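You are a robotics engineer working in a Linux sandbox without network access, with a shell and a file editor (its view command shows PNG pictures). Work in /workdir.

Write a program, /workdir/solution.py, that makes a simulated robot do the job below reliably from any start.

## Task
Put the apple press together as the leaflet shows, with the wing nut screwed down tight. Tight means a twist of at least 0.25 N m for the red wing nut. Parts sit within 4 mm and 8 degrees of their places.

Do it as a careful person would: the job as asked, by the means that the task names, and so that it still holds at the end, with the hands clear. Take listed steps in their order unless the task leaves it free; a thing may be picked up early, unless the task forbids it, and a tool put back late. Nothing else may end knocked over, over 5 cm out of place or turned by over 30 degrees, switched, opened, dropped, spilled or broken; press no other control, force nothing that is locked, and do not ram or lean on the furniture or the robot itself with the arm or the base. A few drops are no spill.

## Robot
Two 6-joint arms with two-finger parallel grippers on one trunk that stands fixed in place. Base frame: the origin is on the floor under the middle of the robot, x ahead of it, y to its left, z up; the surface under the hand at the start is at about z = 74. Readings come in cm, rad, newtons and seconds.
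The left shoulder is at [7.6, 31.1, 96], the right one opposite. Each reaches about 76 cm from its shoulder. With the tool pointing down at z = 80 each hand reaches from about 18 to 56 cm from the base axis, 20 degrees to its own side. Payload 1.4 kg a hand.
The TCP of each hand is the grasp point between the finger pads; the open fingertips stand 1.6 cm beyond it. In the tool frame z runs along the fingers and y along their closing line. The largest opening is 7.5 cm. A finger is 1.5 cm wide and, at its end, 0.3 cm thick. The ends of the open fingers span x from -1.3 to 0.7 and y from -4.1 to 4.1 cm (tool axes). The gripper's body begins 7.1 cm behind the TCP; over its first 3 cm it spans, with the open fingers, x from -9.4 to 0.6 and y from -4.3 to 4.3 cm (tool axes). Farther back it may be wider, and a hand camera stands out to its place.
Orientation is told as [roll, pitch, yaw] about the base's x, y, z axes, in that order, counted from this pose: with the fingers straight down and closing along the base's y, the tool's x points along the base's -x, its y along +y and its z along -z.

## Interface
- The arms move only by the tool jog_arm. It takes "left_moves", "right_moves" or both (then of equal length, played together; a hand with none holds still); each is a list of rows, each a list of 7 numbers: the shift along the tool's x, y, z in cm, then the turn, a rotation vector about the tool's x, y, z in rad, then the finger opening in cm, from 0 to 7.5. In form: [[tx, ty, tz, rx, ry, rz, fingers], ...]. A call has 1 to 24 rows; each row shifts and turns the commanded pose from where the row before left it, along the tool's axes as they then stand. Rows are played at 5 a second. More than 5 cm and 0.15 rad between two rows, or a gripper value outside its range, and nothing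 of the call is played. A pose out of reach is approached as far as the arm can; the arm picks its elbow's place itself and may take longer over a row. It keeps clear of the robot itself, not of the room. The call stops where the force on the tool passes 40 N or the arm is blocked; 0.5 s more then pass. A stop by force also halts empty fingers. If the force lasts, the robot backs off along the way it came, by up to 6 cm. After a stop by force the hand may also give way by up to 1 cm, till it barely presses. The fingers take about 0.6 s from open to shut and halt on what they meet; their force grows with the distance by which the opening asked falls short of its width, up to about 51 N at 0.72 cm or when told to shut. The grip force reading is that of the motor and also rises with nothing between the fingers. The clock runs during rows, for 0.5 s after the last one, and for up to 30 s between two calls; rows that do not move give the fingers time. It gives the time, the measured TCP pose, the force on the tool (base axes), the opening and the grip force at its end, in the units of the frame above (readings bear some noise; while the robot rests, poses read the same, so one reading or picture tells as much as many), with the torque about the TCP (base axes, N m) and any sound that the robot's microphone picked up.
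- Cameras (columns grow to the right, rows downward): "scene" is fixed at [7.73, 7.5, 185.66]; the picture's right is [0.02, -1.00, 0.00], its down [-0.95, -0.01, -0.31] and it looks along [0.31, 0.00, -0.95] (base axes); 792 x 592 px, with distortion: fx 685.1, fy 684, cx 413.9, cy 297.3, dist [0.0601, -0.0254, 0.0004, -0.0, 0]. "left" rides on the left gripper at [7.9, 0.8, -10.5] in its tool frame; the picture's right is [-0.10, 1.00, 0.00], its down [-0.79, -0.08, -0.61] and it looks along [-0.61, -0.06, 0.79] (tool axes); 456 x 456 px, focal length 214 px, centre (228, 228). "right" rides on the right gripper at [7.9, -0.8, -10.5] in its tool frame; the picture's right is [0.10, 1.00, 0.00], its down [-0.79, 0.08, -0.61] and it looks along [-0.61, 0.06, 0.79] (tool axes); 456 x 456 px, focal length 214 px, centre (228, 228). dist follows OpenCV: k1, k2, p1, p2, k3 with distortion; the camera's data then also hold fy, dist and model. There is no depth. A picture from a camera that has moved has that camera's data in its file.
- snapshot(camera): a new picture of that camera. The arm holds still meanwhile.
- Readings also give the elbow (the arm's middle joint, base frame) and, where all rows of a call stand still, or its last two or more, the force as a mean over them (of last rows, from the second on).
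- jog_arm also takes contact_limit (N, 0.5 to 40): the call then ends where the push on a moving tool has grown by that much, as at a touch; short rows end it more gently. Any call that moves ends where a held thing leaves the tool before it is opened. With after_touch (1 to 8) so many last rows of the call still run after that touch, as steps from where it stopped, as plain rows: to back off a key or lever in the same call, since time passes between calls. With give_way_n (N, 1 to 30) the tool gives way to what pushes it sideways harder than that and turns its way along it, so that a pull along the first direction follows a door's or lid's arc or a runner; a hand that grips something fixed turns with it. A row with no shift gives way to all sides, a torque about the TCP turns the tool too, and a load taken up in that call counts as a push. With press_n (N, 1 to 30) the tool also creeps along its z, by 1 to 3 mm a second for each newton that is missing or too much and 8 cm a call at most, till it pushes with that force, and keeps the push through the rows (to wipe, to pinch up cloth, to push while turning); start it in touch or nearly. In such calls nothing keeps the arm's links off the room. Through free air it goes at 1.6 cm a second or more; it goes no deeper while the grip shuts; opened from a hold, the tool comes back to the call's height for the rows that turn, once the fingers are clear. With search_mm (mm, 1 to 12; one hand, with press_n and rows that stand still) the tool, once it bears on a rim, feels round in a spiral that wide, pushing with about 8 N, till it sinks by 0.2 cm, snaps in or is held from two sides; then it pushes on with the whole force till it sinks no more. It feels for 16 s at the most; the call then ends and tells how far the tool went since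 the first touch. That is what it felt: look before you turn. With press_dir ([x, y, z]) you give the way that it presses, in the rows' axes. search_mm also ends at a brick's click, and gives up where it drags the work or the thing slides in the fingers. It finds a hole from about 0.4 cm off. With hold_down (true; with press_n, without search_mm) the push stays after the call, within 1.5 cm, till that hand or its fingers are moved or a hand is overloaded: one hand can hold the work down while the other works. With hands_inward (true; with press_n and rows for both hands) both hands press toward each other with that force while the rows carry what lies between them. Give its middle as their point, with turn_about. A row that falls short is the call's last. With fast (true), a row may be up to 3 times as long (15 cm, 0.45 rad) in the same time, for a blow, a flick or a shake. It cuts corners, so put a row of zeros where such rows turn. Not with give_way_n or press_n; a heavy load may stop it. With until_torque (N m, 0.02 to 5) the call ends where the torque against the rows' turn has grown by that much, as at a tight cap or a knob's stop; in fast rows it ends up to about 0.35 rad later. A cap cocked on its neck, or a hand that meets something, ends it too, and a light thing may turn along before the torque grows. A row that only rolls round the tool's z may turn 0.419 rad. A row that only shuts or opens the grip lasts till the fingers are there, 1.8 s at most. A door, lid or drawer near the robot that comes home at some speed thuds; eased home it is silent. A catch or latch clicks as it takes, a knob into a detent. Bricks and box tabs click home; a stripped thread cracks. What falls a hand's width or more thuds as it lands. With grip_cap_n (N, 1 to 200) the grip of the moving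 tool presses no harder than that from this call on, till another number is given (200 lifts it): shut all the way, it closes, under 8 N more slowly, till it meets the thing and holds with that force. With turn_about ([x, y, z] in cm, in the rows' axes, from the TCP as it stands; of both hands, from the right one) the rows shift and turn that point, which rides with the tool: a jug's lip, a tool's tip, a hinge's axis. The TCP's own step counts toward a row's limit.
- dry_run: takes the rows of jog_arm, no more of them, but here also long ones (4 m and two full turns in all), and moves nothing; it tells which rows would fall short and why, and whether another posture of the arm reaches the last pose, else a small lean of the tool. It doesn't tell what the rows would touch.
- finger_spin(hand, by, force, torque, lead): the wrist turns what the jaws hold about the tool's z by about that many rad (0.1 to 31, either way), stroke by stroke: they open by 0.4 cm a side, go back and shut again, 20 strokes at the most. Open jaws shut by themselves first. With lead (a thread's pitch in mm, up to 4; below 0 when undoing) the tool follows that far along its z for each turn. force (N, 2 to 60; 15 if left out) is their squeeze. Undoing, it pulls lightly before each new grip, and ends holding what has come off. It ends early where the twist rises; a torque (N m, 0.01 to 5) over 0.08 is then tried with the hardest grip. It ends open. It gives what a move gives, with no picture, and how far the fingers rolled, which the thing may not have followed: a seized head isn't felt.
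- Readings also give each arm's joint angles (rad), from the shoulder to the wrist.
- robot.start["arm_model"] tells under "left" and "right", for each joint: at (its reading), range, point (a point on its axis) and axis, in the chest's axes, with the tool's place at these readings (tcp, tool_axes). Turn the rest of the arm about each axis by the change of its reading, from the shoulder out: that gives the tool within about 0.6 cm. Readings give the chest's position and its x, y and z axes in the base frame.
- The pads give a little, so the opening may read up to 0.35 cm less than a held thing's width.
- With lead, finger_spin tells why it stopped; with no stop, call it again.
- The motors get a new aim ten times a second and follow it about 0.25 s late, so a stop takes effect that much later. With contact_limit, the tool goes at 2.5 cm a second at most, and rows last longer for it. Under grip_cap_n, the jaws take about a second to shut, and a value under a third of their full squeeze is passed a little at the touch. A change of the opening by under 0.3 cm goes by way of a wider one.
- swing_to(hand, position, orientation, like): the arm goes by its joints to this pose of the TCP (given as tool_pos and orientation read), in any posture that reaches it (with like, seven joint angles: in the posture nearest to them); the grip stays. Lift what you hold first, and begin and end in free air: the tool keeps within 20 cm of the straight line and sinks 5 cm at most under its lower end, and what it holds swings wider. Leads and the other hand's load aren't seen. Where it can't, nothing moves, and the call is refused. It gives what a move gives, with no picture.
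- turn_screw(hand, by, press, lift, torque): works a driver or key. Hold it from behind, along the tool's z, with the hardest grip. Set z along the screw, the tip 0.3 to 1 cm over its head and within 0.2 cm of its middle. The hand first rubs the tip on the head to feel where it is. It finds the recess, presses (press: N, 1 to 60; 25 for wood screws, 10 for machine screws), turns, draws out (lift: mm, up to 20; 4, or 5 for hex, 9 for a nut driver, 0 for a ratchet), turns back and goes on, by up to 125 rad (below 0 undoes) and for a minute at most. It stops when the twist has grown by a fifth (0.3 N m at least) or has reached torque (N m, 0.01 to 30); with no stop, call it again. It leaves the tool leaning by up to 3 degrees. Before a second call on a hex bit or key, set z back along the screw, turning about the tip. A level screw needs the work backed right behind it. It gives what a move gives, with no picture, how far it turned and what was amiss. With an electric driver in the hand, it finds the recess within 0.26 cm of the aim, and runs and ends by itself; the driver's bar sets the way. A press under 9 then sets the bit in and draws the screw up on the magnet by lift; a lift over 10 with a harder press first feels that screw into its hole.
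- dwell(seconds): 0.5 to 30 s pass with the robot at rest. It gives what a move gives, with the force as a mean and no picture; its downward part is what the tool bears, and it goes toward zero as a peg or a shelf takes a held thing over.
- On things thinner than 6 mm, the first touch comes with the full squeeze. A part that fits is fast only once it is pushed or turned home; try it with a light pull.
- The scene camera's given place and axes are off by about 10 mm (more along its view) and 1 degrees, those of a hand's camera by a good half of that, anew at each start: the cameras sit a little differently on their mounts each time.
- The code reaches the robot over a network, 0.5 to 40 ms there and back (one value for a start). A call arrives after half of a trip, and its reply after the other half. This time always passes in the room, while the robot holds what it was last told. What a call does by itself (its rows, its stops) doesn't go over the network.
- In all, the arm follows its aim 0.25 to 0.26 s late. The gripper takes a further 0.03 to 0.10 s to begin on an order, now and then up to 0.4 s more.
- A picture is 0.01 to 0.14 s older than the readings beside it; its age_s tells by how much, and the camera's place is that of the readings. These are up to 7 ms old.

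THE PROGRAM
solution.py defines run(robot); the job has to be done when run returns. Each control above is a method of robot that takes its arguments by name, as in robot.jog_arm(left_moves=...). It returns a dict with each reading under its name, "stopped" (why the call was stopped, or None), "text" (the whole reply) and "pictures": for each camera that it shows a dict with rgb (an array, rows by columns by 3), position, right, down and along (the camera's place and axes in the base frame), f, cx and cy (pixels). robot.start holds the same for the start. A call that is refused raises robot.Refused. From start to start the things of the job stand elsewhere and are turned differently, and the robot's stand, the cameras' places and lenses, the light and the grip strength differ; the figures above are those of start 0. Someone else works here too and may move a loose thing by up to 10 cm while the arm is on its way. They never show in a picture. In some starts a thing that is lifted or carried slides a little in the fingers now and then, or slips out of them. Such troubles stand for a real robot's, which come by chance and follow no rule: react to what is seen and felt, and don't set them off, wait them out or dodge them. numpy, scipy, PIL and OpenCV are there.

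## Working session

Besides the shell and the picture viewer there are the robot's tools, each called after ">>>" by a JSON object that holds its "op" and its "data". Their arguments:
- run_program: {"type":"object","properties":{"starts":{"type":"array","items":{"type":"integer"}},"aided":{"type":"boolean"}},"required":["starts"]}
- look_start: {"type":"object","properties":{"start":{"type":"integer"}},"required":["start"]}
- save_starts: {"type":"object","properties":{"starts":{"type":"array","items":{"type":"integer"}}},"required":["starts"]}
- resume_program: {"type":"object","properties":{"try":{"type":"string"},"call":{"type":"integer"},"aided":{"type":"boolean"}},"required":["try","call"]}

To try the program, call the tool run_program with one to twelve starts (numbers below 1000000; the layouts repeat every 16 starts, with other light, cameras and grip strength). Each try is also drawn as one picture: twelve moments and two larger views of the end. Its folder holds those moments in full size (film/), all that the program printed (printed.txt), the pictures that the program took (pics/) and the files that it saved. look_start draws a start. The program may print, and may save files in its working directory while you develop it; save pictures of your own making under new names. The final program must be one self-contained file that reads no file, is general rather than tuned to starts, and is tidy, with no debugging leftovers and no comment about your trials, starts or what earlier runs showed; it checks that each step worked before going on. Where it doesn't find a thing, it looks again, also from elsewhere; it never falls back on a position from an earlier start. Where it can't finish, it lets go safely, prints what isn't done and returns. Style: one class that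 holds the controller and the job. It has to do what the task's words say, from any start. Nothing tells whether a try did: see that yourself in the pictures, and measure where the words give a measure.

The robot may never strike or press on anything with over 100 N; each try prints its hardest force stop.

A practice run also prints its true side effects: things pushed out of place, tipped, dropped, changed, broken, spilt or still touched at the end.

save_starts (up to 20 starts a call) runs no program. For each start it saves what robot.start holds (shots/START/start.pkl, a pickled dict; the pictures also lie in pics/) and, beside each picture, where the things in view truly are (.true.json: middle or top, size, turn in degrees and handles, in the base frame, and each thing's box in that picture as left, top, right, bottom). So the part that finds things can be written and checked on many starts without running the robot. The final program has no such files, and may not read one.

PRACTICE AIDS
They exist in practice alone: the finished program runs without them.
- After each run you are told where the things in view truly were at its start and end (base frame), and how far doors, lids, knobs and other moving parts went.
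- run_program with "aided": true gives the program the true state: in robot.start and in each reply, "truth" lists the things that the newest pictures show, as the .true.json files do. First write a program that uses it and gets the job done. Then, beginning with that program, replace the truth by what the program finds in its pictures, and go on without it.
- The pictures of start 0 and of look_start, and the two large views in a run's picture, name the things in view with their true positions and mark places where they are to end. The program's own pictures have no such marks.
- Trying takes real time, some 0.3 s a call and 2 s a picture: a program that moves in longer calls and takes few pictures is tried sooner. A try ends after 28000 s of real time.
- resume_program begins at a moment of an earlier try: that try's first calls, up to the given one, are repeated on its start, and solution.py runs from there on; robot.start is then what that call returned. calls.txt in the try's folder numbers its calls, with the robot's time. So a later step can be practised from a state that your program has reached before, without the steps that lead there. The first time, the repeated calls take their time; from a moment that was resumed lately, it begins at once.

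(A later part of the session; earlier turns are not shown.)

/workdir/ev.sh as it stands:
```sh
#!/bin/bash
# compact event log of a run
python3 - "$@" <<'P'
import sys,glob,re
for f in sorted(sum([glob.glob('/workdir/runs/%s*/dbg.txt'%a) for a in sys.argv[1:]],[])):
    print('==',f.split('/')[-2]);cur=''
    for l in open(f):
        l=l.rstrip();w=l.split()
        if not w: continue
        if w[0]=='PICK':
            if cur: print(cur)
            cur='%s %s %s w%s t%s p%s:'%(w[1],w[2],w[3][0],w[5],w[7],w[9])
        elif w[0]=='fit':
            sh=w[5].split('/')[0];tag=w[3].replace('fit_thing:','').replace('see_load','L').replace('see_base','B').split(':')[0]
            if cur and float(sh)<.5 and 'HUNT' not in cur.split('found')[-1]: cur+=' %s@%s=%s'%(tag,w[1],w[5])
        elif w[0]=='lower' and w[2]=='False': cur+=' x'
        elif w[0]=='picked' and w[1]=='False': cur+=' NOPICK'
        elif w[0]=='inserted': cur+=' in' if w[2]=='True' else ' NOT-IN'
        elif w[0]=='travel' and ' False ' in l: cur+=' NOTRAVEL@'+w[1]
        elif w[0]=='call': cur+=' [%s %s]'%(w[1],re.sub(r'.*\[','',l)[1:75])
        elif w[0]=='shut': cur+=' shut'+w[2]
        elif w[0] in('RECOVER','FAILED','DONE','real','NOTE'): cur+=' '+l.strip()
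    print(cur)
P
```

>>> {"op": "run_program", "data": {"starts": [92,86,90,93,94,95], "aided": true}}

```text
start 92: the program ran to its end; ended at 1876 s after 942 calls; force stops 0; side effects: none; picture: runs/034_start92/film.png
truly, at the start (base frame, cm): beech stave middle [31.5, 30.9, 80.0], turned -90.0 degrees; beech stave middle [31.5, 26.7, 80.0], turned -90.0 degrees; beech stave middle [31.6, 22.5, 80.0], turned -90.0 degrees; beech stave middle [31.6, 18.3, 80.0], turned -90.0 degrees; beech stave middle [31.6, 14.1, 80.0], turned -90.0 degrees; beech stave middle [25.5, 30.8, 80.0], turned -90.0 degrees; beech stave middle [25.5, 26.6, 80.0], turned -90.0 degrees; beech stave middle [25.6, 22.4, 80.0], turned -90.0 degrees; beech stave middle [25.6, 18.2, 80.0], turned -90.0 degrees; beech stave middle [25.6, 14.0, 80.0], turned -90.0 degrees; steel hoop middle [48.7, 24.2, 74.9], turned 77.0 degrees; round pressing plate middle [33.9, -24.7, 76.1], turned -18.0 degrees; spacer block middle [39.2, -43.7, 75.7], turned 71.0 degrees; spacer block middle [47.5, -24.7, 75.7], turned -136.0 degrees; brass thrust collar middle [24.3, -24.6, 74.6], turned 58.0 degrees; red wing nut middle [58.9, 3.9, 75.5], turned 126.0 degrees
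truly, at the end (base frame, cm): beech stave middle [41.1, -8.3, 83.0], turned -126.0 degrees; beech stave middle [39.0, -5.4, 83.0], turned -162.0 degrees; beech stave middle [50.0, -1.8, 83.0], turned -162.0 degrees; beech stave middle [47.8, -8.2, 83.0], turned -54.0 degrees; beech stave middle [50.0, -5.4, 83.0], turned -19.0 degrees; beech stave middle [44.5, 2.2, 83.0], turned -91.0 degrees; beech stave middle [39.0, -1.8, 83.0], turned 160.0 degrees; beech stave middle [44.5, -9.4, 83.0], turned -90.0 degrees; steel hoop middle [44.4, -3.5, 87.3], turned 80.0 degrees; round pressing plate middle [44.6, -3.5, 80.1], turned -12.0 degrees; spacer block middle [44.5, -3.5, 87.5], turned 77.0 degrees; spacer block middle [44.4, -3.6, 84.0], turned -124.0 degrees; brass thrust collar middle [44.4, -3.5, 89.9], turned 59.0 degrees; red wing nut middle [44.5, -3.5, 92.0], turned 92.0 degrees; stave stand middle [35.4, 11.0, 78.6], turned -52.0 degrees

start 86: the program ran to its end; ended at 1195 s after 740 calls; force stops 0; side effects: none; picture: runs/034_start86/film.png
truly, at the start (base frame, cm): beech stave middle [45.3, 43.9, 80.0], turned -100.0 degrees; beech stave middle [44.5, 39.7, 80.0], turned -100.0 degrees; beech stave middle [43.8, 35.6, 80.0], turned -100.0 degrees; beech stave middle [43.0, 31.5, 80.0], turned -100.0 degrees; beech stave middle [42.3, 27.3, 80.0], turned -100.0 degrees; beech stave middle [39.4, 45.0, 80.0], turned -100.0 degrees; beech stave middle [38.6, 40.8, 80.0], turned -100.0 degrees; beech stave middle [37.9, 36.7, 80.0], turned -100.0 degrees; beech stave middle [37.1, 32.6, 80.0], turned -100.0 degrees; beech stave middle [36.4, 28.4, 80.0], turned -100.0 degrees; steel hoop middle [64.4, 42.3, 74.9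], turned -170.0 degrees; round pressing plate middle [48.5, -20.8, 76.1], turned 167.0 degrees; spacer block middle [39.5, -5.3, 75.7], turned 95.0 degrees; spacer block middle [65.6, -20.7, 75.7], turned -16.0 degrees; brass thrust collar middle [68.6, 19.3, 74.6], turned -94.0 degrees; red wing nut middle [56.2, -5.8, 75.5], turned -13.0 degrees
truly, at the end (base frame, cm): beech stave middle [57.9, 6.8, 83.0], turned -54.0 degrees; beech stave middle [51.2, 6.8, 83.0], turned -126.0 degrees; beech stave middle [49.0, 13.2, 83.0], turned 162.0 degrees; beech stave middle [57.9, 16.2, 83.0], turned -126.0 degrees; beech stave middle [51.2, 16.2, 83.0], turned -54.0 degrees; beech stave middle [60.0, 9.7, 83.0], turned 162.0 degrees; beech stave middle [54.6, 5.7, 83.0], turned -90.0 degrees; beech stave middle [49.0, 9.7, 83.0], turned -162.0 degrees; beech stave middle [60.1, 13.2, 83.0], turned -162.0 degrees; beech stave middle [54.6, 17.2, 83.0], turned -90.0 degrees; steel hoop middle [54.7, 11.5, 87.3], turned -167.0 degrees; round pressing plate middle [54.6, 11.5, 80.1], turned -175.0 degrees; spacer block middle [54.5, 11.5, 84.0], turned 94.0 degrees; spacer block middle [54.4, 11.5, 87.5], turned 17.0 degrees; brass thrust collar middle [54.5, 11.6, 89.9], turned -95.0 degrees; red wing nut middle [54.5, 11.5, 92.0], turned -46.0 degrees

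start 90: the program ran to its end; ended at 1205 s after 705 calls; force stops 0; side effects: none; picture: runs/034_start90/film.png
truly, at the start (base frame, cm): beech stave middle [36.9, 31.0, 80.0], turned -89.0 degrees; beech stave middle [37.0, 26.8, 80.0], turned -89.0 degrees; beech stave middle [37.1, 22.6, 80.0], turned -89.0 degrees; beech stave middle [37.2, 18.4, 80.0], turned -89.0 degrees; beech stave middle [37.3, 14.2, 80.0], turned -89.0 degrees; beech stave middle [30.9, 30.9, 80.0], turned -89.0 degrees; beech stave middle [31.0, 26.7, 80.0], turned -89.0 degrees; beech stave middle [31.1, 22.5, 80.0], turned -89.0 degrees; beech stave middle [31.2, 18.3, 80.0], turned -89.0 degrees; beech stave middle [31.3, 14.1, 80.0], turned -89.0 degrees; steel hoop middle [52.0, 30.2, 74.9], turned 20.0 degrees; round pressing plate middle [35.9, -26.3, 76.1], turned 32.0 degrees; spacer block middle [50.6, -22.9, 75.7], turned 118.0 degrees; spacer block middle [63.7, -33.2, 75.7], turned 124.0 degrees; brass thrust collar middle [45.8, 17.3, 74.6], turned 175.0 degrees; red wing nut middle [47.2, -36.0, 75.5], turned 45.0 degrees
truly, at the end (base frame, cm): beech stave middle [50.0, -1.7, 83.0], turned -162.0 degrees; beech stave middle [48.0, 1.2, 83.0], turned -126.0 degrees; beech stave middle [44.6, -9.3, 83.0], turned -90.0 degrees; beech stave middle [41.1, -8.2, 83.0], turned -127.0 degrees; beech stave middle [47.9, -8.1, 83.0], turned -54.0 degrees; beech stave middle [44.6, 2.3, 83.0], turned -91.0 degrees; beech stave middle [41.1, 1.1, 83.0], turned -54.0 degrees; beech stave middle [39.0, -5.3, 83.0], turned -162.0 degrees; beech stave middle [39.0, -1.7, 83.0], turned 162.0 degrees; beech stave middle [50.1, -5.3, 83.0], turned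 -18.0 degrees; steel hoop middle [44.5, -3.4, 87.3], turned 13.0 degrees; round pressing plate middle [44.6, -3.5, 80.1], turned 40.0 degrees; spacer block middle [44.6, -3.5, 84.0], turned 123.0 degrees; spacer block middle [44.5, -3.6, 87.5], turned 132.0 degrees; brass thrust collar middle [44.4, -3.5, 89.9], turned 175.0 degrees; red wing nut middle [44.5, -3.5, 92.0], turned 17.0 degrees

start 93: the program ran to its end; ended at 1395 s after 740 calls; force stops 0; side effects: none; picture: runs/034_start93/film.png
truly, at the start (base frame, cm): beech stave middle [32.7, 33.8, 80.0], turned -87.0 degrees; beech stave middle [32.9, 29.6, 80.0], turned -87.0 degrees; beech stave middle [33.1, 25.4, 80.0], turned -87.0 degrees; beech stave middle [33.3, 21.2, 80.0], turned -87.0 degrees; beech stave middle [33.6, 17.1, 80.0], turned -87.0 degrees; beech stave middle [26.7, 33.5, 80.0], turned -87.0 degrees; beech stave middle [26.9, 29.3, 80.0], turned -87.0 degrees; beech stave middle [27.1, 25.1, 80.0], turned -87.0 degrees; beech stave middle [27.4, 20.9, 80.0], turned -87.0 degrees; beech stave middle [27.6, 16.8, 80.0], turned -87.0 degrees; steel hoop middle [58.1, 31.8, 74.9], turned -122.0 degrees; round pressing plate middle [37.7, -23.5, 76.1], turned -8.0 degrees; spacer block middle [61.7, -36.5, 75.7], turned 21.0 degrees; spacer block middle [33.2, -35.5, 75.7], turned 107.0 degrees; brass thrust collar middle [53.1, -25.7, 74.6], turned 44.0 degrees; red wing nut middle [25.2, -47.2, 75.5], turned 163.0 degrees
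truly, at the end (base frame, cm): beech stave middle [41.1, -8.3, 83.0], turned -126.0 degrees; beech stave middle [44.5, -9.4, 83.0], turned -90.0 degrees; beech stave middle [50.0, -5.2, 83.0], turned -18.0 degrees; beech stave middle [38.9, -1.7, 83.0], turned 162.0 degrees; beech stave middle [41.1, 1.2, 83.0], turned -54.0 degrees; beech stave middle [39.0, -5.4, 83.0], turned -162.0 degrees; beech stave middle [48.0, -8.2, 83.0], turned -54.0 degrees; steel hoop middle [44.5, -3.5, 87.3], turned -129.0 degrees; round pressing plate middle [44.5, -3.5, 80.1], turned -8.0 degrees; spacer block middle [44.5, -3.4, 87.5], turned 27.0 degrees; brass thrust collar middle [44.4, -3.5, 89.9], turned 53.0 degrees; red wing nut middle [25.1, -47.5, 75.5], turned 147.0 degrees; stave stand middle [30.1, 25.3, 75.4], turned -87.0 degrees
FAILED the same step keeps going wrong

start 94: the program ran to its end; ended at 1197 s after 715 calls; force stops 0; side effects: none; picture: runs/034_start94/film.png
truly, at the start (base frame, cm): beech stave middle [45.2, 36.1, 80.0], turned -94.0 degrees; beech stave middle [44.9, 31.9, 80.0], turned -94.0 degrees; beech stave middle [44.5, 27.7, 80.0], turned -94.0 degrees; beech stave middle [44.2, 23.5, 80.0], turned -94.0 degrees; beech stave middle [43.9, 19.4, 80.0], turned -94.0 degrees; beech stave middle [39.2, 36.6, 80.0], turned -94.0 degrees; beech stave middle [38.9, 32.4, 80.0], turned -94.0 degrees; beech stave middle [38.6, 28.2, 80.0], turned -94.0 degrees; beech stave middle [38.2, 24.0, 80.0], turned -94.0 degrees; beech stave middle [37.9, 19.8, 80.0], turned -94.0 degrees; steel hoop middle [58.3, 19.1, 74.9], turned 180.0 degrees; round pressing plate middle [42.8, -22.6, 76.1], turned -26.0 degrees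; spacer block middle [75.1, -31.8, 75.7], turned -174.0 degrees; spacer block middle [62.9, -38.5, 75.7], turned 87.0 degrees; brass thrust collar middle [62.6, -21.2, 74.6], turned -115.0 degrees; red wing nut middle [32.1, -27.4, 75.5], turned -54.0 degrees
truly, at the end (base frame, cm): beech stave middle [46.1, -8.2, 83.0], turned -126.0 degrees; beech stave middle [44.0, -1.7, 83.0], turned 162.0 degrees; beech stave middle [52.9, 1.1, 83.0], turned -126.0 degrees; beech stave middle [46.1, 1.2, 83.0], turned -54.0 degrees; beech stave middle [52.9, -8.1, 83.0], turned -54.0 degrees; beech stave middle [49.5, -9.2, 83.0], turned -90.0 degrees; beech stave middle [44.0, -5.3, 83.0], turned -162.0 degrees; beech stave middle [55.1, -1.7, 83.0], turned -162.0 degrees; beech stave middle [49.5, 2.3, 83.0], turned -90.0 degrees; beech stave middle [55.0, -5.3, 83.0], turned -18.0 degrees; steel hoop middle [49.4, -3.5, 87.3], turned -175.0 degrees; round pressing plate middle [49.5, -3.4, 80.1], turned -22.0 degrees; spacer block middle [49.5, -3.5, 87.5], turned -170.0 degrees; spacer block middle [49.5, -3.4, 84.0], turned 96.0 degrees; brass thrust collar middle [49.5, -3.5, 89.9], turned -113.0 degrees; red wing nut middle [49.5, -3.5, 92.0], turned 16.0 degrees

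start 95: the program ran to its end; ended at 1242 s after 760 calls; force stops 0; side effects: none; picture: runs/034_start95/film.png
truly, at the start (base frame, cm): beech stave middle [40.4, 33.6, 80.0], turned -96.0 degrees; beech stave middle [40.0, 29.4, 80.0], turned -96.0 degrees; beech stave middle [39.5, 25.2, 80.0], turned -96.0 degrees; beech stave middle [39.1, 21.0, 80.0], turned -96.0 degrees; beech stave middle [38.6, 16.9, 80.0], turned -96.0 degrees; beech stave middle [34.4, 34.2, 80.0], turned -96.0 degrees; beech stave middle [34.0, 30.0, 80.0], turned -96.0 degrees; beech stave middle [33.5, 25.9, 80.0], turned -96.0 degrees; beech stave middle [33.1, 21.7, 80.0], turned -96.0 degrees; beech stave middle [32.7, 17.5, 80.0], turned -96.0 degrees; steel hoop middle [54.8, 24.7, 74.9], turned -121.0 degrees; round pressing plate middle [34.4, -21.1, 76.1], turned 61.0 degrees; spacer block middle [41.4, -38.6, 75.7], turned 80.0 degrees; spacer block middle [60.6, -32.1, 75.7], turned 64.0 degrees; brass thrust collar middle [63.0, 1.0, 74.6], turned 110.0 degrees; red wing nut middle [58.0, -20.5, 75.5], turned -161.0 degrees
truly, at the end (base frame, cm): beech stave middle [55.0, -1.7, 83.0], turned -162.0 degrees; beech stave middle [44.0, -5.3, 83.0], turned -161.0 degrees; beech stave middle [52.9, 1.2, 83.0], turned -126.0 degrees; beech stave middle [46.1, 1.2, 83.0], turned -54.0 degrees; beech stave middle [55.0, -5.3, 83.0], turned -18.0 degrees; beech stave middle [49.5, -9.2, 83.0], turned -90.0 degrees; beech stave middle [46.1, -8.2, 83.0], turned -126.0 degrees; beech stave middle [44.0, -1.7, 83.0], turned 163.0 degrees; beech stave middle [49.5, 2.3, 83.0], turned -90.0 degrees; beech stave middle [52.9, -8.1, 83.0], turned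 -54.0 degrees; steel hoop middle [49.4, -3.4, 87.3], turned -120.0 degrees; round pressing plate middle [49.6, -3.4, 80.1], turned 60.0 degrees; spacer block middle [49.5, -3.5, 84.0], turned 94.0 degrees; spacer block middle [49.6, -3.4, 87.5], turned 69.0 degrees; brass thrust collar middle [49.5, -3.4, 89.9], turned 120.0 degrees; red wing nut middle [49.5, -3.5, 92.0], turned -162.0 degrees
```

```bash
cd /workdir && cat ev2.sh; W=260 ./ev2.sh 034_start92 | cut -c1-260 | head -90
```

```text
#!/bin/bash
./ev.sh "$@" | sed 's/NOTE //g; s/\[[0-9]* \(stops so far\|hardest press\)[^]]*\]*//g; s/ [a-zA-Z]*@[0-9]*=0\.[0-9]*\/[0-9]*//g; s/  */ /g; s/ NOTRAVEL@[0-9]* NOT-IN//' | grep -v ":\( x\)* in$" | awk '/: NOPICK *$/{n++;if(n>2)next} !/NOPICK/{n=0} {print}' | cut -c1-${W:-330}
== 034_start92
95 stave r w1.2 t25 p7: <genexpr>@98=0.18/50 <genexpr>@98=0.21/54 <genexpr>@100=0.16/53 <genexpr>@100=0.28/58 NOPICK HUNT stave@109 id [22. 27. 83.] id [27. 32. 75.] found@135 [27.41 32.43 75.47] lean 90 [([25.5, 30.8, 80.0], -90.0, 0)]
135 stave l w1.2 t60 p8: [140 stopped in row 6 (left hand): the force on the tool changed by as much as ] NOPICK HUNT stave@142 id [24. 30. 81.] found@151 [24.17 30.15 80.12] lean 0 [([24.7, 30.1, 80.0], -88.0, 0)]
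151 stave l w2.8 t30 p7: x cross@180 True slid [-7.2 3.9 4.4 -0.1 -0.5 -0.1] in
231 stave r w1.2 t20 p5: <genexpr>@234=0.25/69 <genexpr>@234=0.32/103 NOPICK HUNT stave@246 id [32. 20. 83.] found@256 [30.47 17.77 79.98] lean 1 [([31.1, 17.6, 80.0], -88.0, 0)]
256 stave r w1.2 t70 p5: [260 right hand out of reach, approached as far as the arm can: row 6 (row 6: t] NOTRAVEL@260 NOPICK
260 stave r w1.2 t70 p5: [263 right hand out of reach, approached as far as the arm can: row 2 (row 2: t] NOTRAVEL@263 NOPICK
449 stave l w1.2 t10 p0: x x cross@487 True [ 0.7 -0.2 -1.1 -0. 0.4 -0.2] in
504 stave l w2.8 t25 pmove: <genexpr>@507=0.29/78 <genexpr>@507=0.29/78 NOPICK HUNT stave@516 id [32. 22. 78.] found@522 [24.7 12.66 79.85] lean 7 [([25.3, 12.8, 80.0], -88.0, 7)]
522 stave l w1.2 t20 p1: [541 stopped in row 4 (left hand): the arm was blocked; the commanded pose is n] x x [555 stopped in row 4 (left hand): the arm was blocked; the commanded pose is n] x x cross@566 True [-2.8 4.5 2.7 1.5 -0.3 0.5] in
748 nut l w2.5 t35 p15: NOPICK HUNT nut@754 id [58. 6. 76.] found@765 [58.54 4.67 73.92] lean 0 [([58.9, 3.9, 75.5], 126.0, 0)]
765 nut l w2.5 t50 p15: cross@781 True [ 2.2 -4.2 -0. -1. -0.7 -0.1] thread@799 True in [931 stopped in row 11 (right hand): the torque grew by the amount asked; the c] DONE real 3048 s sim 1870 s
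```

View /workdir/runs/034_start92/film.png

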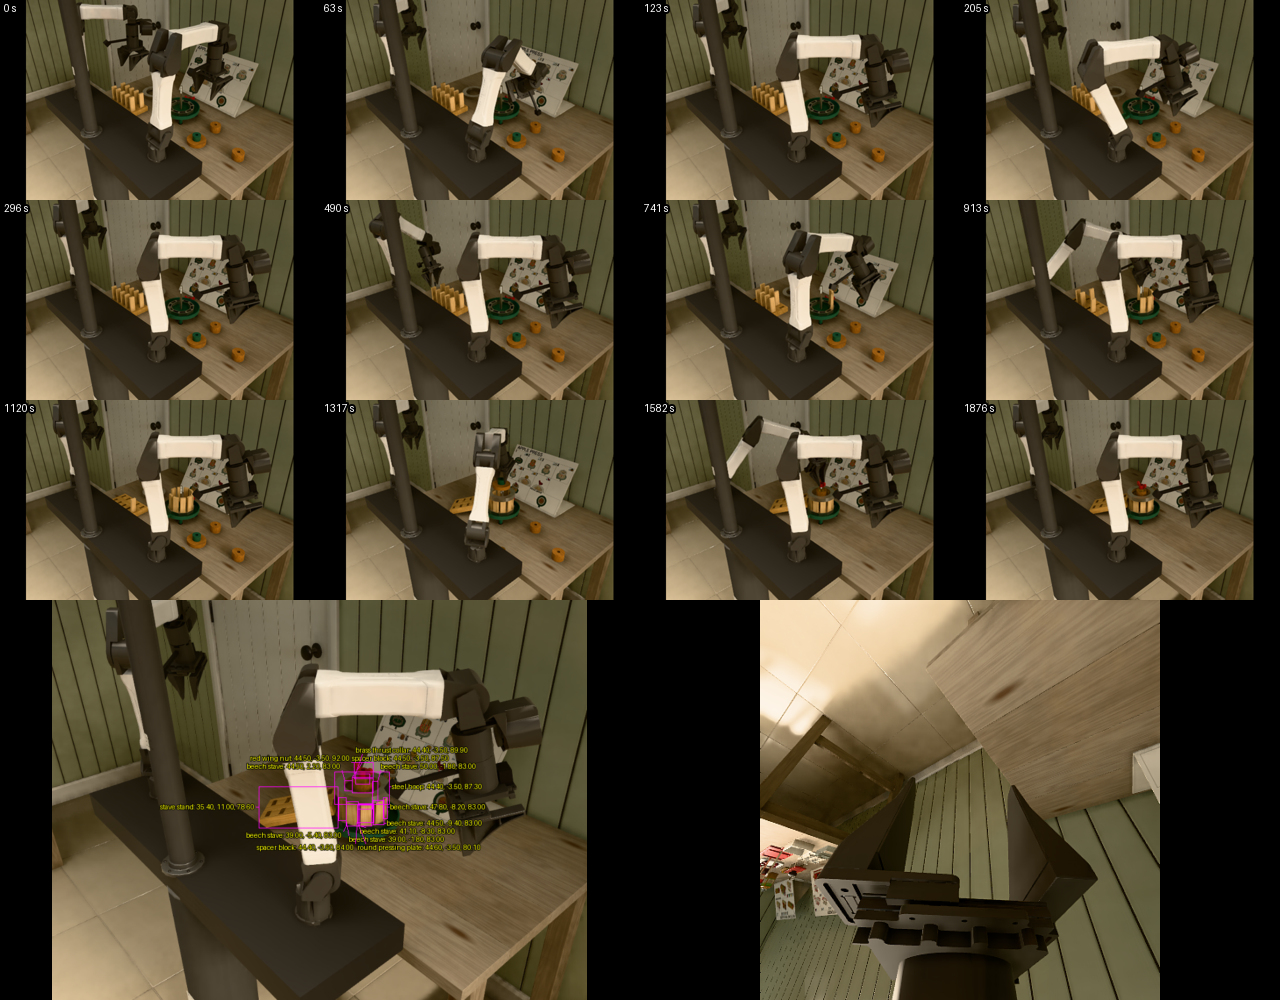

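```bash
cd /workdir && cat ev.sh; cat dev.py | head -150; grep -n "" runs/034_start92/dbg.txt | wc -l
```

```text
#!/bin/bash
# compact event log of a run
python3 - "$@" <<'P'
import sys,glob,re
for f in sorted(sum([glob.glob('/workdir/runs/%s*/dbg.txt'%a) for a in sys.argv[1:]],[])):
    print('==',f.split('/')[-2]);cur=''
    for l in open(f):
        l=l.rstrip();w=l.split()
        if not w: continue
        if w[0]=='PICK':
            if cur: print(cur)
            cur='%s %s %s w%s t%s p%s:'%(w[1],w[2],w[3][0],w[5],w[7],w[9])
        elif w[0]=='fit':
            sh=w[5].split('/')[0];tag=w[3].replace('fit_thing:','').replace('see_load','L').replace('see_base','B').split(':')[0]
            if cur and float(sh)<.5 and 'HUNT' not in cur.split('found')[-1]: cur+=' %s@%s=%s'%(tag,w[1],w[5])
        elif w[0]=='lower' and w[2]=='False': cur+=' x'
        elif w[0]=='picked' and w[1]=='False': cur+=' NOPICK'
        elif w[0]=='inserted': cur+=' in' if w[2]=='True' else ' NOT-IN'
        elif w[0]=='travel' and ' False ' in l: cur+=' NOTRAVEL@'+w[1]
        elif w[0]=='call': cur+=' [%s %s]'%(w[1],re.sub(r'.*\[','',l)[1:75])
        elif w[0]=='shut': cur+=' shut'+w[2]
        elif w[0] in('RECOVER','FAILED','DONE','real','NOTE'): cur+=' '+l.strip()
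    print(cur)
P


# ================================================================ development only
import pickle,time,os
np.set_printoptions(suppress=True,precision=2,linewidth=220)
def overlay(view,items,z=3,crop=None,name=None):
    "items: (frame,shape,screens)"
    im=cv2.resize(np.clip(255*(view.rgb/255)**.8,0,255).astype(np.uint8)[...,::-1],None,fx=z,fy=z,interpolation=cv2.INTER_CUBIC)
    A=[]
    for frame,shape,screens in items:
        px,n,t,_=traced(view,frame,shape,screens)
        if not len(px): continue
        o,s=edge_offsets(view,px,n,t,1.25); A.append(px)
        for p,oo,ss in zip(px,o,s):
            cv2.circle(im,tuple(((p+.5)*z*8-4).astype(int).tolist()),7,(0,255,0) if abs(oo)<.6 and ss>3 else (255,0,255),-1,cv2.LINE_AA,3)
    if crop and A:
        A=np.vstack(A);c=((A.min(0)+A.max(0))/2*z).astype(int); c=np.clip(c,crop//2,np.array(im.shape[1::-1])-crop//2); im=im[c[1]-crop//2:c[1]+crop//2,c[0]-crop//2:c[0]+crop//2].copy()
    if name: cv2.putText(im,name,(3,16),0,.5,(0,255,255),1)
    return im
_fit=fit
MM=np.array([10,10,10,57.3,57.3,57.3])
_out=open('dbg.txt','a');_print=print
def print(*a,**k): _print(*a,**k,file=_out,flush=True)
LOG=[];PEND={};QUIET=False
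def fit(view,frame,shape,doubt,screens=()):
    t=time.time();r=_fit(view,frame,shape,doubt,screens)
    if QUIET: return r
    import sys; who=sys._getframe(1); th=who.f_locals.get('thing'); tag=who.f_code.co_name+(':'+th.kind if th else '')
    print('   fit',getattr(view,'n',''),view.name,tag,'share %.2f/%d'%(r.share,r.count),nudge_between(frame,r.frame)*[1,1,1,57.3,57.3,57.3],'sd',(np.sqrt(np.diag(r.doubt))*[10,10,10,57.3,57.3,57.3]).round(1))
    LOG.append(dict(n=view.n,tag=tag,cam=view.frame.copy(),prior=frame,frame=r.frame,doubt=doubt,screens=[vars(s) for s in screens]))
    if r.share>.3:
        PEND.setdefault('items',[]).append((SimpleNamespace(**vars(view)),r.frame,shape,screens))
    return r
def flush():
    it=PEND.pop('items',None)
    if it:
        v=it[-1][0];os.makedirs('ov',exist_ok=True)
        cv2.imwrite('ov/%03d_%s.jpg'%(v.n,v.name),overlay(v,[(v.frame@inverse(a.frame)@f,s,put(v.frame@inverse(a.frame),c)) for a,f,s,c in it],z=2))
class Spy:
    def __init__(s,r,n=0): s.r=r;s.start=r.start;s.Refused=r.Refused;s.n=n;s.truth=None
    def __getattr__(s,k):
        def f(**a):
            r=getattr(s.r,k)(**a);s.n+=1
            ex=[l for l in r['text'].split('\n') if l and 'stops so far' not in l and 'hardest press' not in l and not l.startswith(('time','left_','right_','chest','left joints','right joints'))]
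            if (ex and k!='snapshot') or r['stopped']: print('   call',s.n,k,r['stopped'],ex)
            if r.get('truth'): s.truth=r['truth']
            return r
        return f
class Dev(ApplePress):
    def picture(self,name):
        flush();v=super().picture(name);v.n=self.robot.n;os.makedirs('raw',exist_ok=True);cv2.imwrite('raw/%03d_%s.png'%(v.n,name),v.rgb[...,::-1].astype(np.uint8))
        LOG.append(dict(n=v.n,tag='picture',name=name,given=v.given,errors=self.errors.copy(),mount=self.mount,width={h:self.width(h) for h in HANDS},truth=self.robot.truth));return v
    def travel(self,hand,frame):
        t=time.time();r=super().travel(hand,frame)
        print('  travel',self.robot.n,hand,frame[:3,3],r,'%.1fs'%(time.time()-t),'t=%.0f'%self.reading['time'],'off',nudge_between(frame,self.where(hand))*[1,1,1,57.3,57.3,57.3]);return r
    def tru(self,name,near=None):
        L=[t for t in self.robot.truth or [] if name in t['name']]
        if near is not None and L: L=[min(L,key=lambda t:np.linalg.norm(np.array(t['centre'])-near))]
        return [(t['centre'],t['yaw'],t['tilt']) for t in L]
    def pick(self,way):
        print('PICK',self.robot.n,way.thing.kind,way.hand,'w',way.hold.width,'tilt',round(np.arccos(-way.hold.frame[2,2])/DEG),'place',getattr(way,'place','move'),'early %.1f'%getattr(way,'early',0),'cost %.1f'%way.cost,way.thing.frame[:3,3])
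        r=super().pick(way);print('  picked',r,self.width(way.hand));return r
    def insert(self,way):
        r=super().insert(way);print('  inserted',self.robot.n,r is not None);return r
    def sight(self,way,pressing=False):
        g=way.thing.gripped;r=super().sight(way,pressing)
        if r is not None: print('   sight',self.robot.n,'press' if pressing else 'free',nudge_between(r,self.pose_of(way.thing))*MM,'slid' if way.thing.slid else '',self.tru(way.thing.kind,self.pose_of(way.thing)[:3,3]))
        return r
    def lower(self,thing,goal,height,stride,gain,give=.85):
        self.trail=[];self.tg=(thing,goal);r=super().lower(thing,goal,height,stride,gain,give);self.tg=None
        if thing.hand: print('   lower',round(height*10,1),r,self.trail if gain is GUIDED else '',nudge_between(goal,self.pose_of(thing))*MM,self.reading[thing.hand+'_force'])
        return r
    tg=None
    def glide(self,hand,nudge,pace=1.0,**o):
        r=super().glide(hand,nudge,pace,**o)
        if self.tg and self.tg[0].hand: self.trail.append(round(10*(self.pose_of(self.tg[0])[2,3]-self.tg[1][2,3])))
        return r
    def swivel(self,hand,angle,pace,**o):
        r=super().swivel(hand,angle,pace,**o)
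        if self.width(hand)<7 and self.nut.frame is not None: print('   swivel',self.robot.n,round(angle*57.3),r,self.width(hand),self.reading[hand+'_ft_torque'][2],self.nut.frame[:3,3],round(yaw_of(self.nut.frame)*57.3))
        return r
    def fingers(self,hand,opening):
        super().fingers(hand,opening)
        if not opening and self.nut.place and abs(self.width(hand)-2.45)>.1 and abs(self.width(hand)-5.93)>.1: print('   shut',self.robot.n,self.width(hand),self.reading[hand+'_grip_force'])
    def see_nut(self,hand,doubt):
        r=super().see_nut(hand,doubt);print('   nut',r,self.nut.frame[:3,3],round(yaw_of(self.nut.frame)*57.3),self.tru('nut'));return r
    def judge(self,thing):
        f=thing.frame;r=super().judge(thing);print('  judge',r,thing.kind,f[:3,3],'base',self.base.frame[:2,3],'lean %.1f'%(lean_of(f)*57.3),self.tru(thing.kind,f[:3,3]));return r
    def set_down(self,thing,then=None):
        print('NOTE setdown@%d'%self.robot.n);r=super().set_down(thing,then);print('NOTE',r);return r
    def hunt(self,thing):
        print('NOTE HUNT %s@%d'%(thing.kind,self.robot.n));self.keep('hunt%d'%self.robot.n);super().hunt(thing)
        print('NOTE found@%d'%self.robot.n,thing.frame[:3,3],'lean %.0f'%(lean_of(thing.frame)*57.3),self.tru(thing.kind,thing.frame[:3,3]))
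    def inspect(self,thing,tally,spot):
        print('NOTE id',spot.round());return super().inspect(thing,tally,spot)
    def recognise(self,thing,tally,spot,views):
        global QUIET
        QUIET=True;t=time.time();r=super().recognise(thing,tally,spot,views);QUIET=False
        print('  recognise',self.robot.n,spot,None if r is None else (r[:3,3],r[:3,2]),'%.0fs'%(time.time()-t));return r
    def count_in(self,tally,view,thing):
        super().count_in(tally,view,thing)
        pickle.dump((vars(view)|dict(match=0,rgb=view.rgb.astype(np.uint8)),self.robot.truth),open('hv_%03d.pkl'%view.n,'wb'))
    def cross_check(self,thing):
        a=self.pose_of(thing);super().cross_check(thing)
        print('NOTE cross@%d'%self.robot.n,thing.checked,'slid' if thing.slid else '',(nudge_between(a,self.pose_of(thing))*MM).round(1))
    def thread_on(self,goal):
        r=super().thread_on(goal);print('NOTE thread@%d'%self.robot.n,r);return r
    def advance(self):
        f=self.open_places()
        if not f or f[0]>9 or len(f)==10: self.keep(str(f[0]) if f else 'screw')
        t=time.time();r=super().advance();print('  step',r,'%.0f s'%(time.time()-t));return r
    def keep(self,tag):
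        flush();d={k:v for k,v in vars(self).items() if k not in('robot','reading')}
        pickle.dump((self.robot.n,d),open('state_%s.pkl'%tag,'wb'));pickle.dump(LOG,open('log.pkl','wb'));print('KEPT',tag,'call',self.robot.n)
    def report(self):
        for h in HANDS:
            e=self.errors[ERRORS[h]];print(h,'q',e[:6]*57.3,'sag',e[6:9]*1e4,'sh',e[9:12],'he',e[12:15],e[15:]*57.3)
        print('base',self.base.frame[:3,3],yaw_of(self.base.frame)*57.3)
def resumed(robot,path):
    n,d=pickle.load(open('/workdir/runs/'+path,'rb'));j=Dev.__new__(Dev);vars(j).update(d);j.robot=Spy(robot,n);j.reading=robot.start
    for t in j.things:
        for k,v in dict(taken=None,slid=False,checked=False).items(): vars(t).setdefault(k,v)
    return j
def finish(j,job):
    t=time.time()
    try: job();print('DONE')
    except RuntimeError as e: print('FAILED',e);_print('FAILED',e)
    except Exception:
        import traceback;print('FAILED',traceback.format_exc().replace('\n',' | '));raise
    finally: j.keep('end');j.report();print('real %.0f s sim %.0f s'%(time.time()-t,j.reading['time']))
    j.stand_clear()
def go_on(j):
    for _ in range(30):
        j.recover();j.advance()
        if j.tight: return
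798
```

```bash
cd /workdir && W=400 ./ev2.sh 034_start93 | cut -c1-400 | tail -15; for s in 86 90 94 95; do W=200 ./ev2.sh 034_start$s | cut -c1-200; done
```

```text
== 034_start93
492 spacer r w5.2 t25 p12: NOPICK HUNT spacer@495 id [ 59. -34. 78.] id [ 60. -12. 79.] id [ 36. -36. 75.] found@555 [ 33.02 -35. 74. ] lean 0 [([33.2, -35.5, 75.7], 107.0, 0)]
650 nut r w2.5 t35 p15: [653 right hand out of reach, approached as far as the arm can: row 3 (row 3: t] NOTRAVEL@653 NOPICK
653 nut r w2.5 t40 p15: [656 right hand out of reach, approached as far as the arm can: row 3 (row 3: t] NOTRAVEL@656 NOPICK
656 nut r w2.5 t15 p15: NOPICK HUNT nut@660 id [ 26. -47. 75.] found@670 [ 25. -47.47 73.92] lean 0 [([25.1, -47.5, 75.5], 147.0, 0)]
670 nut r w2.5 t15 p15: [675 right hand out of reach, approached as far as the arm can: row 5 (row 5: t] NOPICK HUNT nut@677 id [ 24. -47. 75.] found@688 [ 25.2 -47.32 73.92] lean 0 [([25.1, -47.5, 75.5], 147.0, 0)]
688 nut r w2.5 t35 p15: [690 right hand out of reach, approached as far as the arm can: row 8 (row 8: t] NOTRAVEL@690 NOPICK
690 nut r w2.5 t40 p15: [695 right hand out of reach, approached as far as the arm can: row 1 (row 1: t] [696 right hand out of reach, approached as far as the arm can: row 1 (row 1: t] NOPICK HUNT nut@698 id [ 25. -47. 75.] found@712 [ 25.06 -47.33 73.92] lean 0 [([25.1, -47.5, 75.5], 147.0, 0)]
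712 nut r w2.5 t45 p15: [714 right hand out of reach, approached as far as the arm can: row 9 (row 9: t] NOTRAVEL@714 NOPICK
714 nut r w2.5 t15 p15: [717 right hand out of reach, approached as far as the arm can: row 4 (row 4: t] NOTRAVEL@717 NOPICK
717 nut r w2.5 t40 p15: [720 right hand out of reach, approached as far as the arm can: row 3 (row 3: t] NOTRAVEL@720 NOPICK
720 nut r w2.5 t35 p15: [726 right hand out of reach, approached as far as the arm can: row 1 (row 1: t] [728 right hand out of reach, approached as far as the arm can: row 1 (row 1: t] NOPICK HUNT nut@728 id [ 24. -47. 75.] found@739 [ 25.17 -47.37 73.92] lean 0 [([25.1, -47.5, 75.5], 147.0, 0)] FAILED the same step keeps going wrong real 1903 s sim 1384 s
== 034_start86
38 stave l w2.8 t35 p7: x x cross@76 True [ 1.6 0.4 0.3 -0.2 -0.5 0.1] x in
107 stave l w1.2 t55 p6: x x cross@143 False [ 0.1 -0. 0.3 -0.1 -0. 0. ] in
550 nut l w2.5 t40 p15: cross@566 True [ 0.2 0.6 0.3 0.1 0.3 -0.1] thread@585 True in [724 stopped in row 22 (left hand): the torque grew by the amount asked; the co] DONE real 2077 s sim 1188 s
== 034_start90
523 nut r w2.5 t15 p15: cross@541 True [ 1.7 2.2 -2.4 -0.6 0.5 -0.1] thread@558 True in [693 stopped in row 9 (right hand): the torque grew by the amount asked; the co] DONE real 1960 s sim 1198 s
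== 034_start94
463 spacer r w5.2 t50 p13: cross@480 True slid [-3. -0.4 0.5 -0.2 0.8 -0.1] in
532 nut r w2.5 t20 p15: cross@549 True [ 0.9 0.5 0.7 -1.1 0.8 -0. ] thread@567 True in [702 stopped in row 9 (right hand): the torque grew by the amount asked; the co] DONE real 2061 s sim 1190 s
== 034_start95
135 stave l w1.2 t40 p8: x x cross@178 True [ 0.4 -0.3 0.7 1.9 0.4 -0.2] x in
578 nut r w2.5 t20 p15: cross@596 True [ 2.4 2.8 -1.5 -0.7 0.5 0.1] thread@613 True in [748 stopped in row 19 (right hand): the torque grew by the amount asked; the c] DONE real 2094 s sim 1235 s
```

```bash
cd /workdir && awk '/^PICK 650/{p=1} p' runs/034_start93/dbg.txt | cut -c1-420 | head -48
```

```text
PICK 650 nut right w 2.5 tilt 35 place 15 early 0.0 cost 3.6 [ 25.39 -47.03  74.  ]
   call 653 jog_arm None ["right hand out of reach, approached as far as the arm can: row 3 (row 3: the arm would meet the robot's body; short by 1.0 cm and 0.07 rad)"]
  travel 653 right [ 25.01 -46.9   79.47] False 9.0s t=1206 off [ 2.54  1.27 -0.61  3.1   6.98  8.28]
  picked False 3.78
  step None 11 s
KEPT 15 call 653
PICK 653 nut right w 2.5 tilt 40 place 15 early 0.0 cost 4.2 [ 25.39 -47.03  74.  ]
   call 656 jog_arm None ["right hand out of reach, approached as far as the arm can: row 3 (row 3: the arm would meet the robot's body; short by 0.5 cm and 0.035 rad)"]
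  travel 656 right [ 24.96 -46.89  79.44] False 2.4s t=1209 off [ 2.43  1.21 -0.58  4.17 11.45  8.05]
  picked False 3.78
  step None 4 s
KEPT 15 call 656
PICK 656 nut right w 2.5 tilt 15 place 15 early 0.0 cost 5.8 [ 25.39 -47.03  74.  ]
  travel 659 right [ 25.21 -47.02  79.58] True 4.2s t=1213 off [ 0.08  0.11 -0.06  0.2  -0.43 -0.4 ]
   fit 660 right fit_thing:nut share 0.48/104 [-0.32 -0.29  0.16 -0.05  0.01 -2.1 ] sd [0.7 0.1 0.8 0.3 0.3 0.6]
  picked False 3.78
  step None 7 s
NOTE HUNT nut@660
KEPT hunt660 call 660
  travel 661 right [ 24. -47. 104.] True 7.5s t=1220 off [ 0.11  0.03  0.01  0.02 -0.22  0.56]
  travel 664 right [ 23.58 -40.92  96.34] True 2.2s t=1228 off [-0.08  0.04  0.1   0.17  0.29 -0.09]
NOTE id [ 26. -47.  75.]
  travel 667 right [ 25.43 -48.15  83.34] True 2.5s t=1233 off [-0.16  0.04 -0.04  0.06 -0.05  0.35]
  travel 669 right [ 19.08 -52.09  83.46] True 3.7s t=1239 off [-0.08 -0.06 -0.03  0.1   0.44 -0.24]
  recognise 670 [ 25.   -47.    74.75] (array([ 25.  , -47.47,  73.99]), array([0.04, 0.04, 1.  ])) 4s
  judge False nut [ 25.   -47.47  73.92] base [43.93 -2.8 ] lean 0.0 [([25.1, -47.5, 75.5], 147.0, 0)]
NOTE found@670 [ 25.   -47.47  73.92] lean 0 [([25.1, -47.5, 75.5], 147.0, 0)]
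KEPT 15 call 670
PICK 670 nut right w 2.5 tilt 15 place 15 early 0.0 cost 9.6 [ 25.   -47.47  73.92]
  travel 672 right [ 24.83 -47.42  79.5 ] True 2.5s t=1250 off [-0.01 -0.08 -0.01  0.04 -0.37  0.45]
   fit 673 right fit_thing:nut share 0.68/104 [ 0.22  0.23  0.16 -0.11  0.04  0.34] sd [0.7 0.2 0.7 0.3 0.3 0.3]
   call 675 jog_arm None ["right hand out of reach, approached as far as the arm can: row 5 (row 5: the arm would meet the robot's body; short by 0.6 cm and 0.0 rad)"]
  picked False 3.78
  step None 14 s
NOTE HUNT nut@677
KEPT hunt677 call 677
  travel 679 right [ 24. -47. 104.] True 4.5s t=1263 off [ 0.06 -0.05  0.04 -0.1  -0.27  0.43]
  travel 682 right [ 21.17 -44.55  96.86] True 3.0s t=1272 off [ 0.02  0.05 -0.01  0.35  0.13  0.23]
NOTE id [ 24. -47.  75.]
  travel 685 right [ 26.49 -46.18  83.62] True 2.8s t=1276 off [-0.22  0.07  0.07 -0.12  0.29 -0.59]
  travel 687 right [ 21.64 -50.56  82.77] True 5.4s t=1281 off [ 0.01  0.14 -0.02  0.17  0.34 -0.02]
  recognise 688 [ 24.5  -47.    74.75] (array([ 25.2 , -47.32,  73.94]), array([0.01, 0.01, 1.  ])) 4s
  judge False nut [ 25.2  -47.32  73.92] base [43.93 -2.8 ] lean 0.0 [([25.1, -47.5, 75.5], 147.0, 0)]
NOTE found@688 [ 25.2  -47.32  73.92] lean 0 [([25.1, -47.5, 75.5], 147.0, 0)]
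KEPT 15 call 688
PICK 688 nut right w 2.5 tilt 35 place 15 early 0.0 cost 10.3 [ 25.2  -47.32  73.92]
   call 690 jog_arm None ["right hand out of reach, approached as far as the arm can: row 8 (row 8: the arm would meet the robot's body; short by 0.4 cm and 0.017 rad)"]
  travel 690 right [ 24.81 -47.2   79.39] False 2.7s t=1291 off [-0.26 -0.34  0.4   0.15 -0.52  2.28]
```

```bash
cd /workdir && awk '/^PICK 504/{p=1} /^PICK 6[0-9][0-9]/{p=0} p' runs/034_start92/dbg.txt | cut -c1-260 | head -70
```

```text
PICK 504 stave left w 2.8 tilt 25 place move early 0.0 cost 1.1 [23.83 30.32 80.15]
  travel 506 left [23.81 30.3  88.05] True 3.3s t=1104 off [-0.15 -0.02 -0.11  0.11  0.01  0.35]
   fit 507 left fit_thing:rack share 0.58/156 [ 0.02  0.11  0.08  0.09 -0.05  0.02] sd [0.2 0.4 0.6 0.2 0.2 0.1]
   fit 507 left <genexpr>:stave share 0.29/78 [ 0.02  0.02 -0.04 -0.07  0.2  -0.  ] sd [0.2 0.9 0.8 0.5 0.3 0.6]
   fit 507 left <genexpr>:stave share 0.29/78 [ 0.02  0.03 -0.02 -0.52  0.22 -0.  ] sd [0.2 0.9 1.1 1.4 0.4 0.6]
  picked False 4.12
  step None 67 s
  travel 515 left [ 24.  47. 104.] True 8.2s t=1120 off [-0.12 -0.12 -0.23 -0.31 -0.35 -0.03]
   fit 516 scene see_base share 0.75/129 [ 0.01  0.03 -0.01 -0.02  0.09  0.  ] sd [0.8 0.8 0.7 0.2 0.2 0.3]
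   fit 516 scene fit_thing:rack share 0.86/46 [-0.32  0.34 -0.02 -0.19  0.01 -3.87] sd [1.1 1.6 1.1 0.2 0.3 0.5]
   fit 516 scene fit_thing:rack share 0.86/45 [-0.3   0.31 -0.01 -0.1   0.01 -3.8 ] sd [1.1 1.6 1.1 0.2 0.3 0.5]
   fit 516 scene fit_thing:rack share 0.22/24 [-0.02  0.19  0.01  0.01  0.    0.21] sd [2.2 2.7 1.1 0.3 0.3 1.7]
   fit 516 scene fit_thing:rack share 0.22/24 [-0.02  0.19  0.01  0.01  0.    0.21] sd [2.2 2.7 1.1 0.3 0.3 1.7]
   fit 516 scene fit_thing:rack share 0.22/59 [ 0.11 -0.23 -0.01  0.    0.01  1.62] sd [1.9 2.4 1.2 0.3 0.3 1.4]
   fit 516 scene fit_thing:rack share 0.23/38 [-0.04 -0.29 -0.02 -0.    0.    2.45] sd [2.2 2.6 1.2 0.3 0.3 1.9]
NOTE HUNT stave@516
KEPT hunt516 call 516
NOTE id [32. 22. 78.]
  travel 519 left [29.92 20.92 88.85] True 5.0s t=1139 off [-0.23 -0.02 -0.02  0.01  0.11  0.54]
  travel 521 left [31.71 16.58 87.03] True 8.3s t=1148 off [-0.19 -0.17 -0.02 -0.4   0.34 -0.08]
  recognise 522 [27.5  16.   78.75] (array([24.7 , 12.66, 79.85]), array([ 0.01, -0.12,  0.99])) 4s
  judge False stave [24.7  12.66 79.85] base [44.12 -3.12] lean 7.1 [([25.3, 12.8, 80.0], -88.0, 7)]
NOTE found@522 [24.7  12.66 79.85] lean 7 [([25.3, 12.8, 80.0], -88.0, 7)]
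PICK 522 stave left w 1.2 tilt 20 place 1 early 0.0 cost 6.3 [24.7  12.66 79.85]
  travel 524 left [24.74 11.68 87.69] True 3.9s t=1158 off [-0.07 -0.03  0.13 -0.07 -0.19  0.79]
   fit 525 left fit_thing:stave share 0.77/78 [ 0.38  0.19  0.04  0.1   0.34 -0.16] sd [1.6 0.3 1.2 0.2 1.1 0.6]
  picked True 1.09
  travel 531 left [40.65  1.53 95.15] True 7.8s t=1169 off [-1.24  0.73 -0.29  1.42  3.33 -0.9 ]
   fit 532 left see_base share 0.57/191 [ 0.3  -0.02  0.05 -0.05  0.08  0.  ] sd [0.2 0.1 0.3 0.1 0.1 0.2]
   fit 532 left see_load:stave share 0.82/67 [-0.1  -0.16  0.23 -0.07  1.05 -0.05] sd [0.8 0.6 0.8 0.3 0.5 0.3]
   sight 532 free [-18.74   6.73  77.76   1.38   4.3   -0.99]  [([39.0, 1.8, 90.8], -55.0, 4)]
   fit 536 left see_base share 0.40/154 [ 0.27 -0.39  0.11 -0.1  -0.01  0.02] sd [0.1 0.1 0.2 0.1 0.2 0.2]
   fit 536 left see_load:stave share 0.74/68 [-0.05 -0.07  0.03  0.76  0.77 -0.03] sd [1.1 0.8 0.8 0.3 0.5 0.3]
   fit 536 left see_load:stave share 0.77/67 [ 0.33  0.15  0.29  4.02 -4.9   0.1 ] sd [1.7 1.2 1.8 0.5 0.9 0.3]
   fit 536 left see_load:stave share 0.77/68 [ 0.16  0.04  0.47  4.44 -5.76  0.06] sd [1.8 1.2 1.8 0.5 0.9 0.3]
   sight 536 free [-7.2  14.11 31.46  3.49  1.82 -0.03]  [([40.0, 3.0, 86.1], -54.0, 4)]
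   call 541 jog_arm stopped in row 4 (left hand): the arm was blocked; the commanded pose is now the measured one ['stopped in row 4 (left hand): the arm was blocked; the commanded pose is now the measured one']
   lower 18.0 False  [-17.72  27.15  23.25   5.77   3.14  -0.9 ] [-2.0, 1.9, 6.8]
   lower 8.5 False [22, 22, 21] [-16.95  25.51  21.3    5.49   3.2   -1.44] [-5.8, 5.4, 16.6]
   fit 546 left see_base share 0.53/191 [ 0.15 -0.27  0.16 -0.12  0.05 -0.05] sd [0.1 0.1 0.2 0.1 0.1 0.2]
   fit 546 left see_load:stave share 0.78/68 [-0.1  -0.12  0.08 -0.14  1.75 -0.01] sd [0.8 0.5 0.7 0.3 0.5 0.3]
   fit 546 left see_load:stave share 0.78/67 [-0.1  -0.11  0.08 -0.19  1.85 -0.02] sd [0.9 0.6 0.8 0.3 0.5 0.3]
   fit 546 left see_load:stave share 0.79/67 [-0.1  -0.11  0.08 -0.2   1.89 -0.02] sd [0.9 0.6 0.8 0.3 0.5 0.3]
   sight 546 free [-11.73  12.85  66.02   1.21   3.    -0.33]  [([39.9, 2.4, 89.6], -54.0, 3)]
   fit 550 left see_base share 0.38/143 [ 0.24 -0.44  0.11 -0.13  0.02  0.04] sd [0.1 0.1 0.2 0.1 0.2 0.2]
   fit 550 left see_load:stave share 0.73/67 [ 0.07  0.01 -0.01  1.07  0.29 -0.01] sd [1.2 0.8 0.8 0.3 0.5 0.3]
   fit 550 left see_load:stave share 0.78/67 [ 0.41  0.21  0.37  4.84 -6.42  0.12] sd [1.4 0.9 1.3 0.4 0.7 0.3]
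   fit 550 left see_load:stave share 0.78/68 [ 0.23  0.09  0.55  5.28 -7.32  0.07] sd [1.6 1.1 1.5 0.4 0.8 0.3]
   sight 550 free [-9.23 11.7  29.92  3.62  2.25 -0.55]  [([39.8, 2.8, 86.0], -54.0, 4)]
   call 555 jog_arm stopped in row 4 (left hand): the arm was blocked; the commanded pose is now the measured one ['stopped in row 4 (left hand): the arm was blocked; the commanded pose is now the measured one']
   lower 18.0 False  [-21.23  25.85  23.63   5.58   4.1   -1.63] [-2.3, 1.2, 6.4]
   lower 8.5 False [23, 22, 22] [-20.25  25.1   21.52   5.21   3.82  -1.55] [-3.7, 1.0, 21.6]
   fit 560 left see_base share 0.51/189 [ 0.18 -0.26  0.18 -0.08  0.01 -0.13] sd [0.1 0.1 0.2 0.1 0.1 0.2]
   fit 560 left see_load:stave share 0.80/68 [-0.11 -0.12  0.06  0.07  1.46 -0.05] sd [0.8 0.5 0.7 0.3 0.5 0.3]
   sight 560 free [-12.49  11.99  65.51   0.99   2.57  -0.55]  [([39.8, 2.4, 89.5], -54.0, 2)]
  travel 563 right [ 44.18 -14.25 102.46] True 24.9s t=1215 off [-0.14 -0.03  0.31 -0.42 -0.57 -0.09]
   fit 564 right see_base share 0.78/140 [ 0.01  0.08 -0.09  0.04  0.02 -0.03] sd [0.1 0.3 0.2 0.2 0.1 0.2]
   fit 564 right fit_thing:stave share 0.79/84 [-0.16 -0.01 -0.05  0.41 -0.64  0.38] sd [0.5 2.4 1.  0.6 0.3 0.6]
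  travel 566 right [ 24. -47. 104.] True 21.3s t=1223 off [-0.05 -0.08  0.11  0.04 -0.74  0.9 ]
NOTE cross@566 True  [-2.8  4.5  2.7  1.5 -0.3  0.5]
   fit 567 left see_base share 0.51/169 [ 0.16 -0.28  0.12 -0.21  0.01 -0.08] sd [0.1 0.1 0.2 0.1 0.1 0.2]
   fit 567 left see_load:stave share 0.84/68 [ 0.04 -0.02  0.01  0.48  0.39 -0.04] sd [0.5 0.3 0.4 0.2 0.3 0.3]
   sight 567 free [-14.94  16.59  69.09   2.36   2.15  -0.4 ]  [([39.6, 2.8, 89.8], -54.0, 3)]
   fit 571 left see_base share 0.48/187 [ 0.03 -0.12 -0.02  0.1   0.14 -0.15] sd [0.1 0.1 0.2 0.1 0.2 0.2]
   fit 571 left see_load:stave share 0.63/28 [ 0.04 -0.05  0.02 -0.    0.14  0.02] sd [0.8 0.6 0.4 0.5 0.5 0.3]
   sight 571 free [ 3.07 -6.39 31.12 -0.96 -0.28  0.1 ]  [([41.3, 0.7, 86.0], -54.0, 1)]
   lower 18.0 True  [ 0.17 -0.21 16.77  0.08 -0.08  0.09] [1.8, -1.5, 0.5]
   lower 8.5 True [16, 14, 11, 10] [ 0.77 -0.04 10.41 -0.02 -0.3  -0.12] [1.0, -1.1, 0.6]
   lower -3.0 True [7, 3, 1, 0] [ 0.99  0.05 -0.2   0.19  0.18 -0.02] [-0.3, -0.2, 6.6]
   fit 585 left see_base share 0.37/109 [ 0.06  0.05 -0.07  0.6   0.08 -0.12] sd [0.2 0.1 0.7 0.1 0.5 0.2]
```

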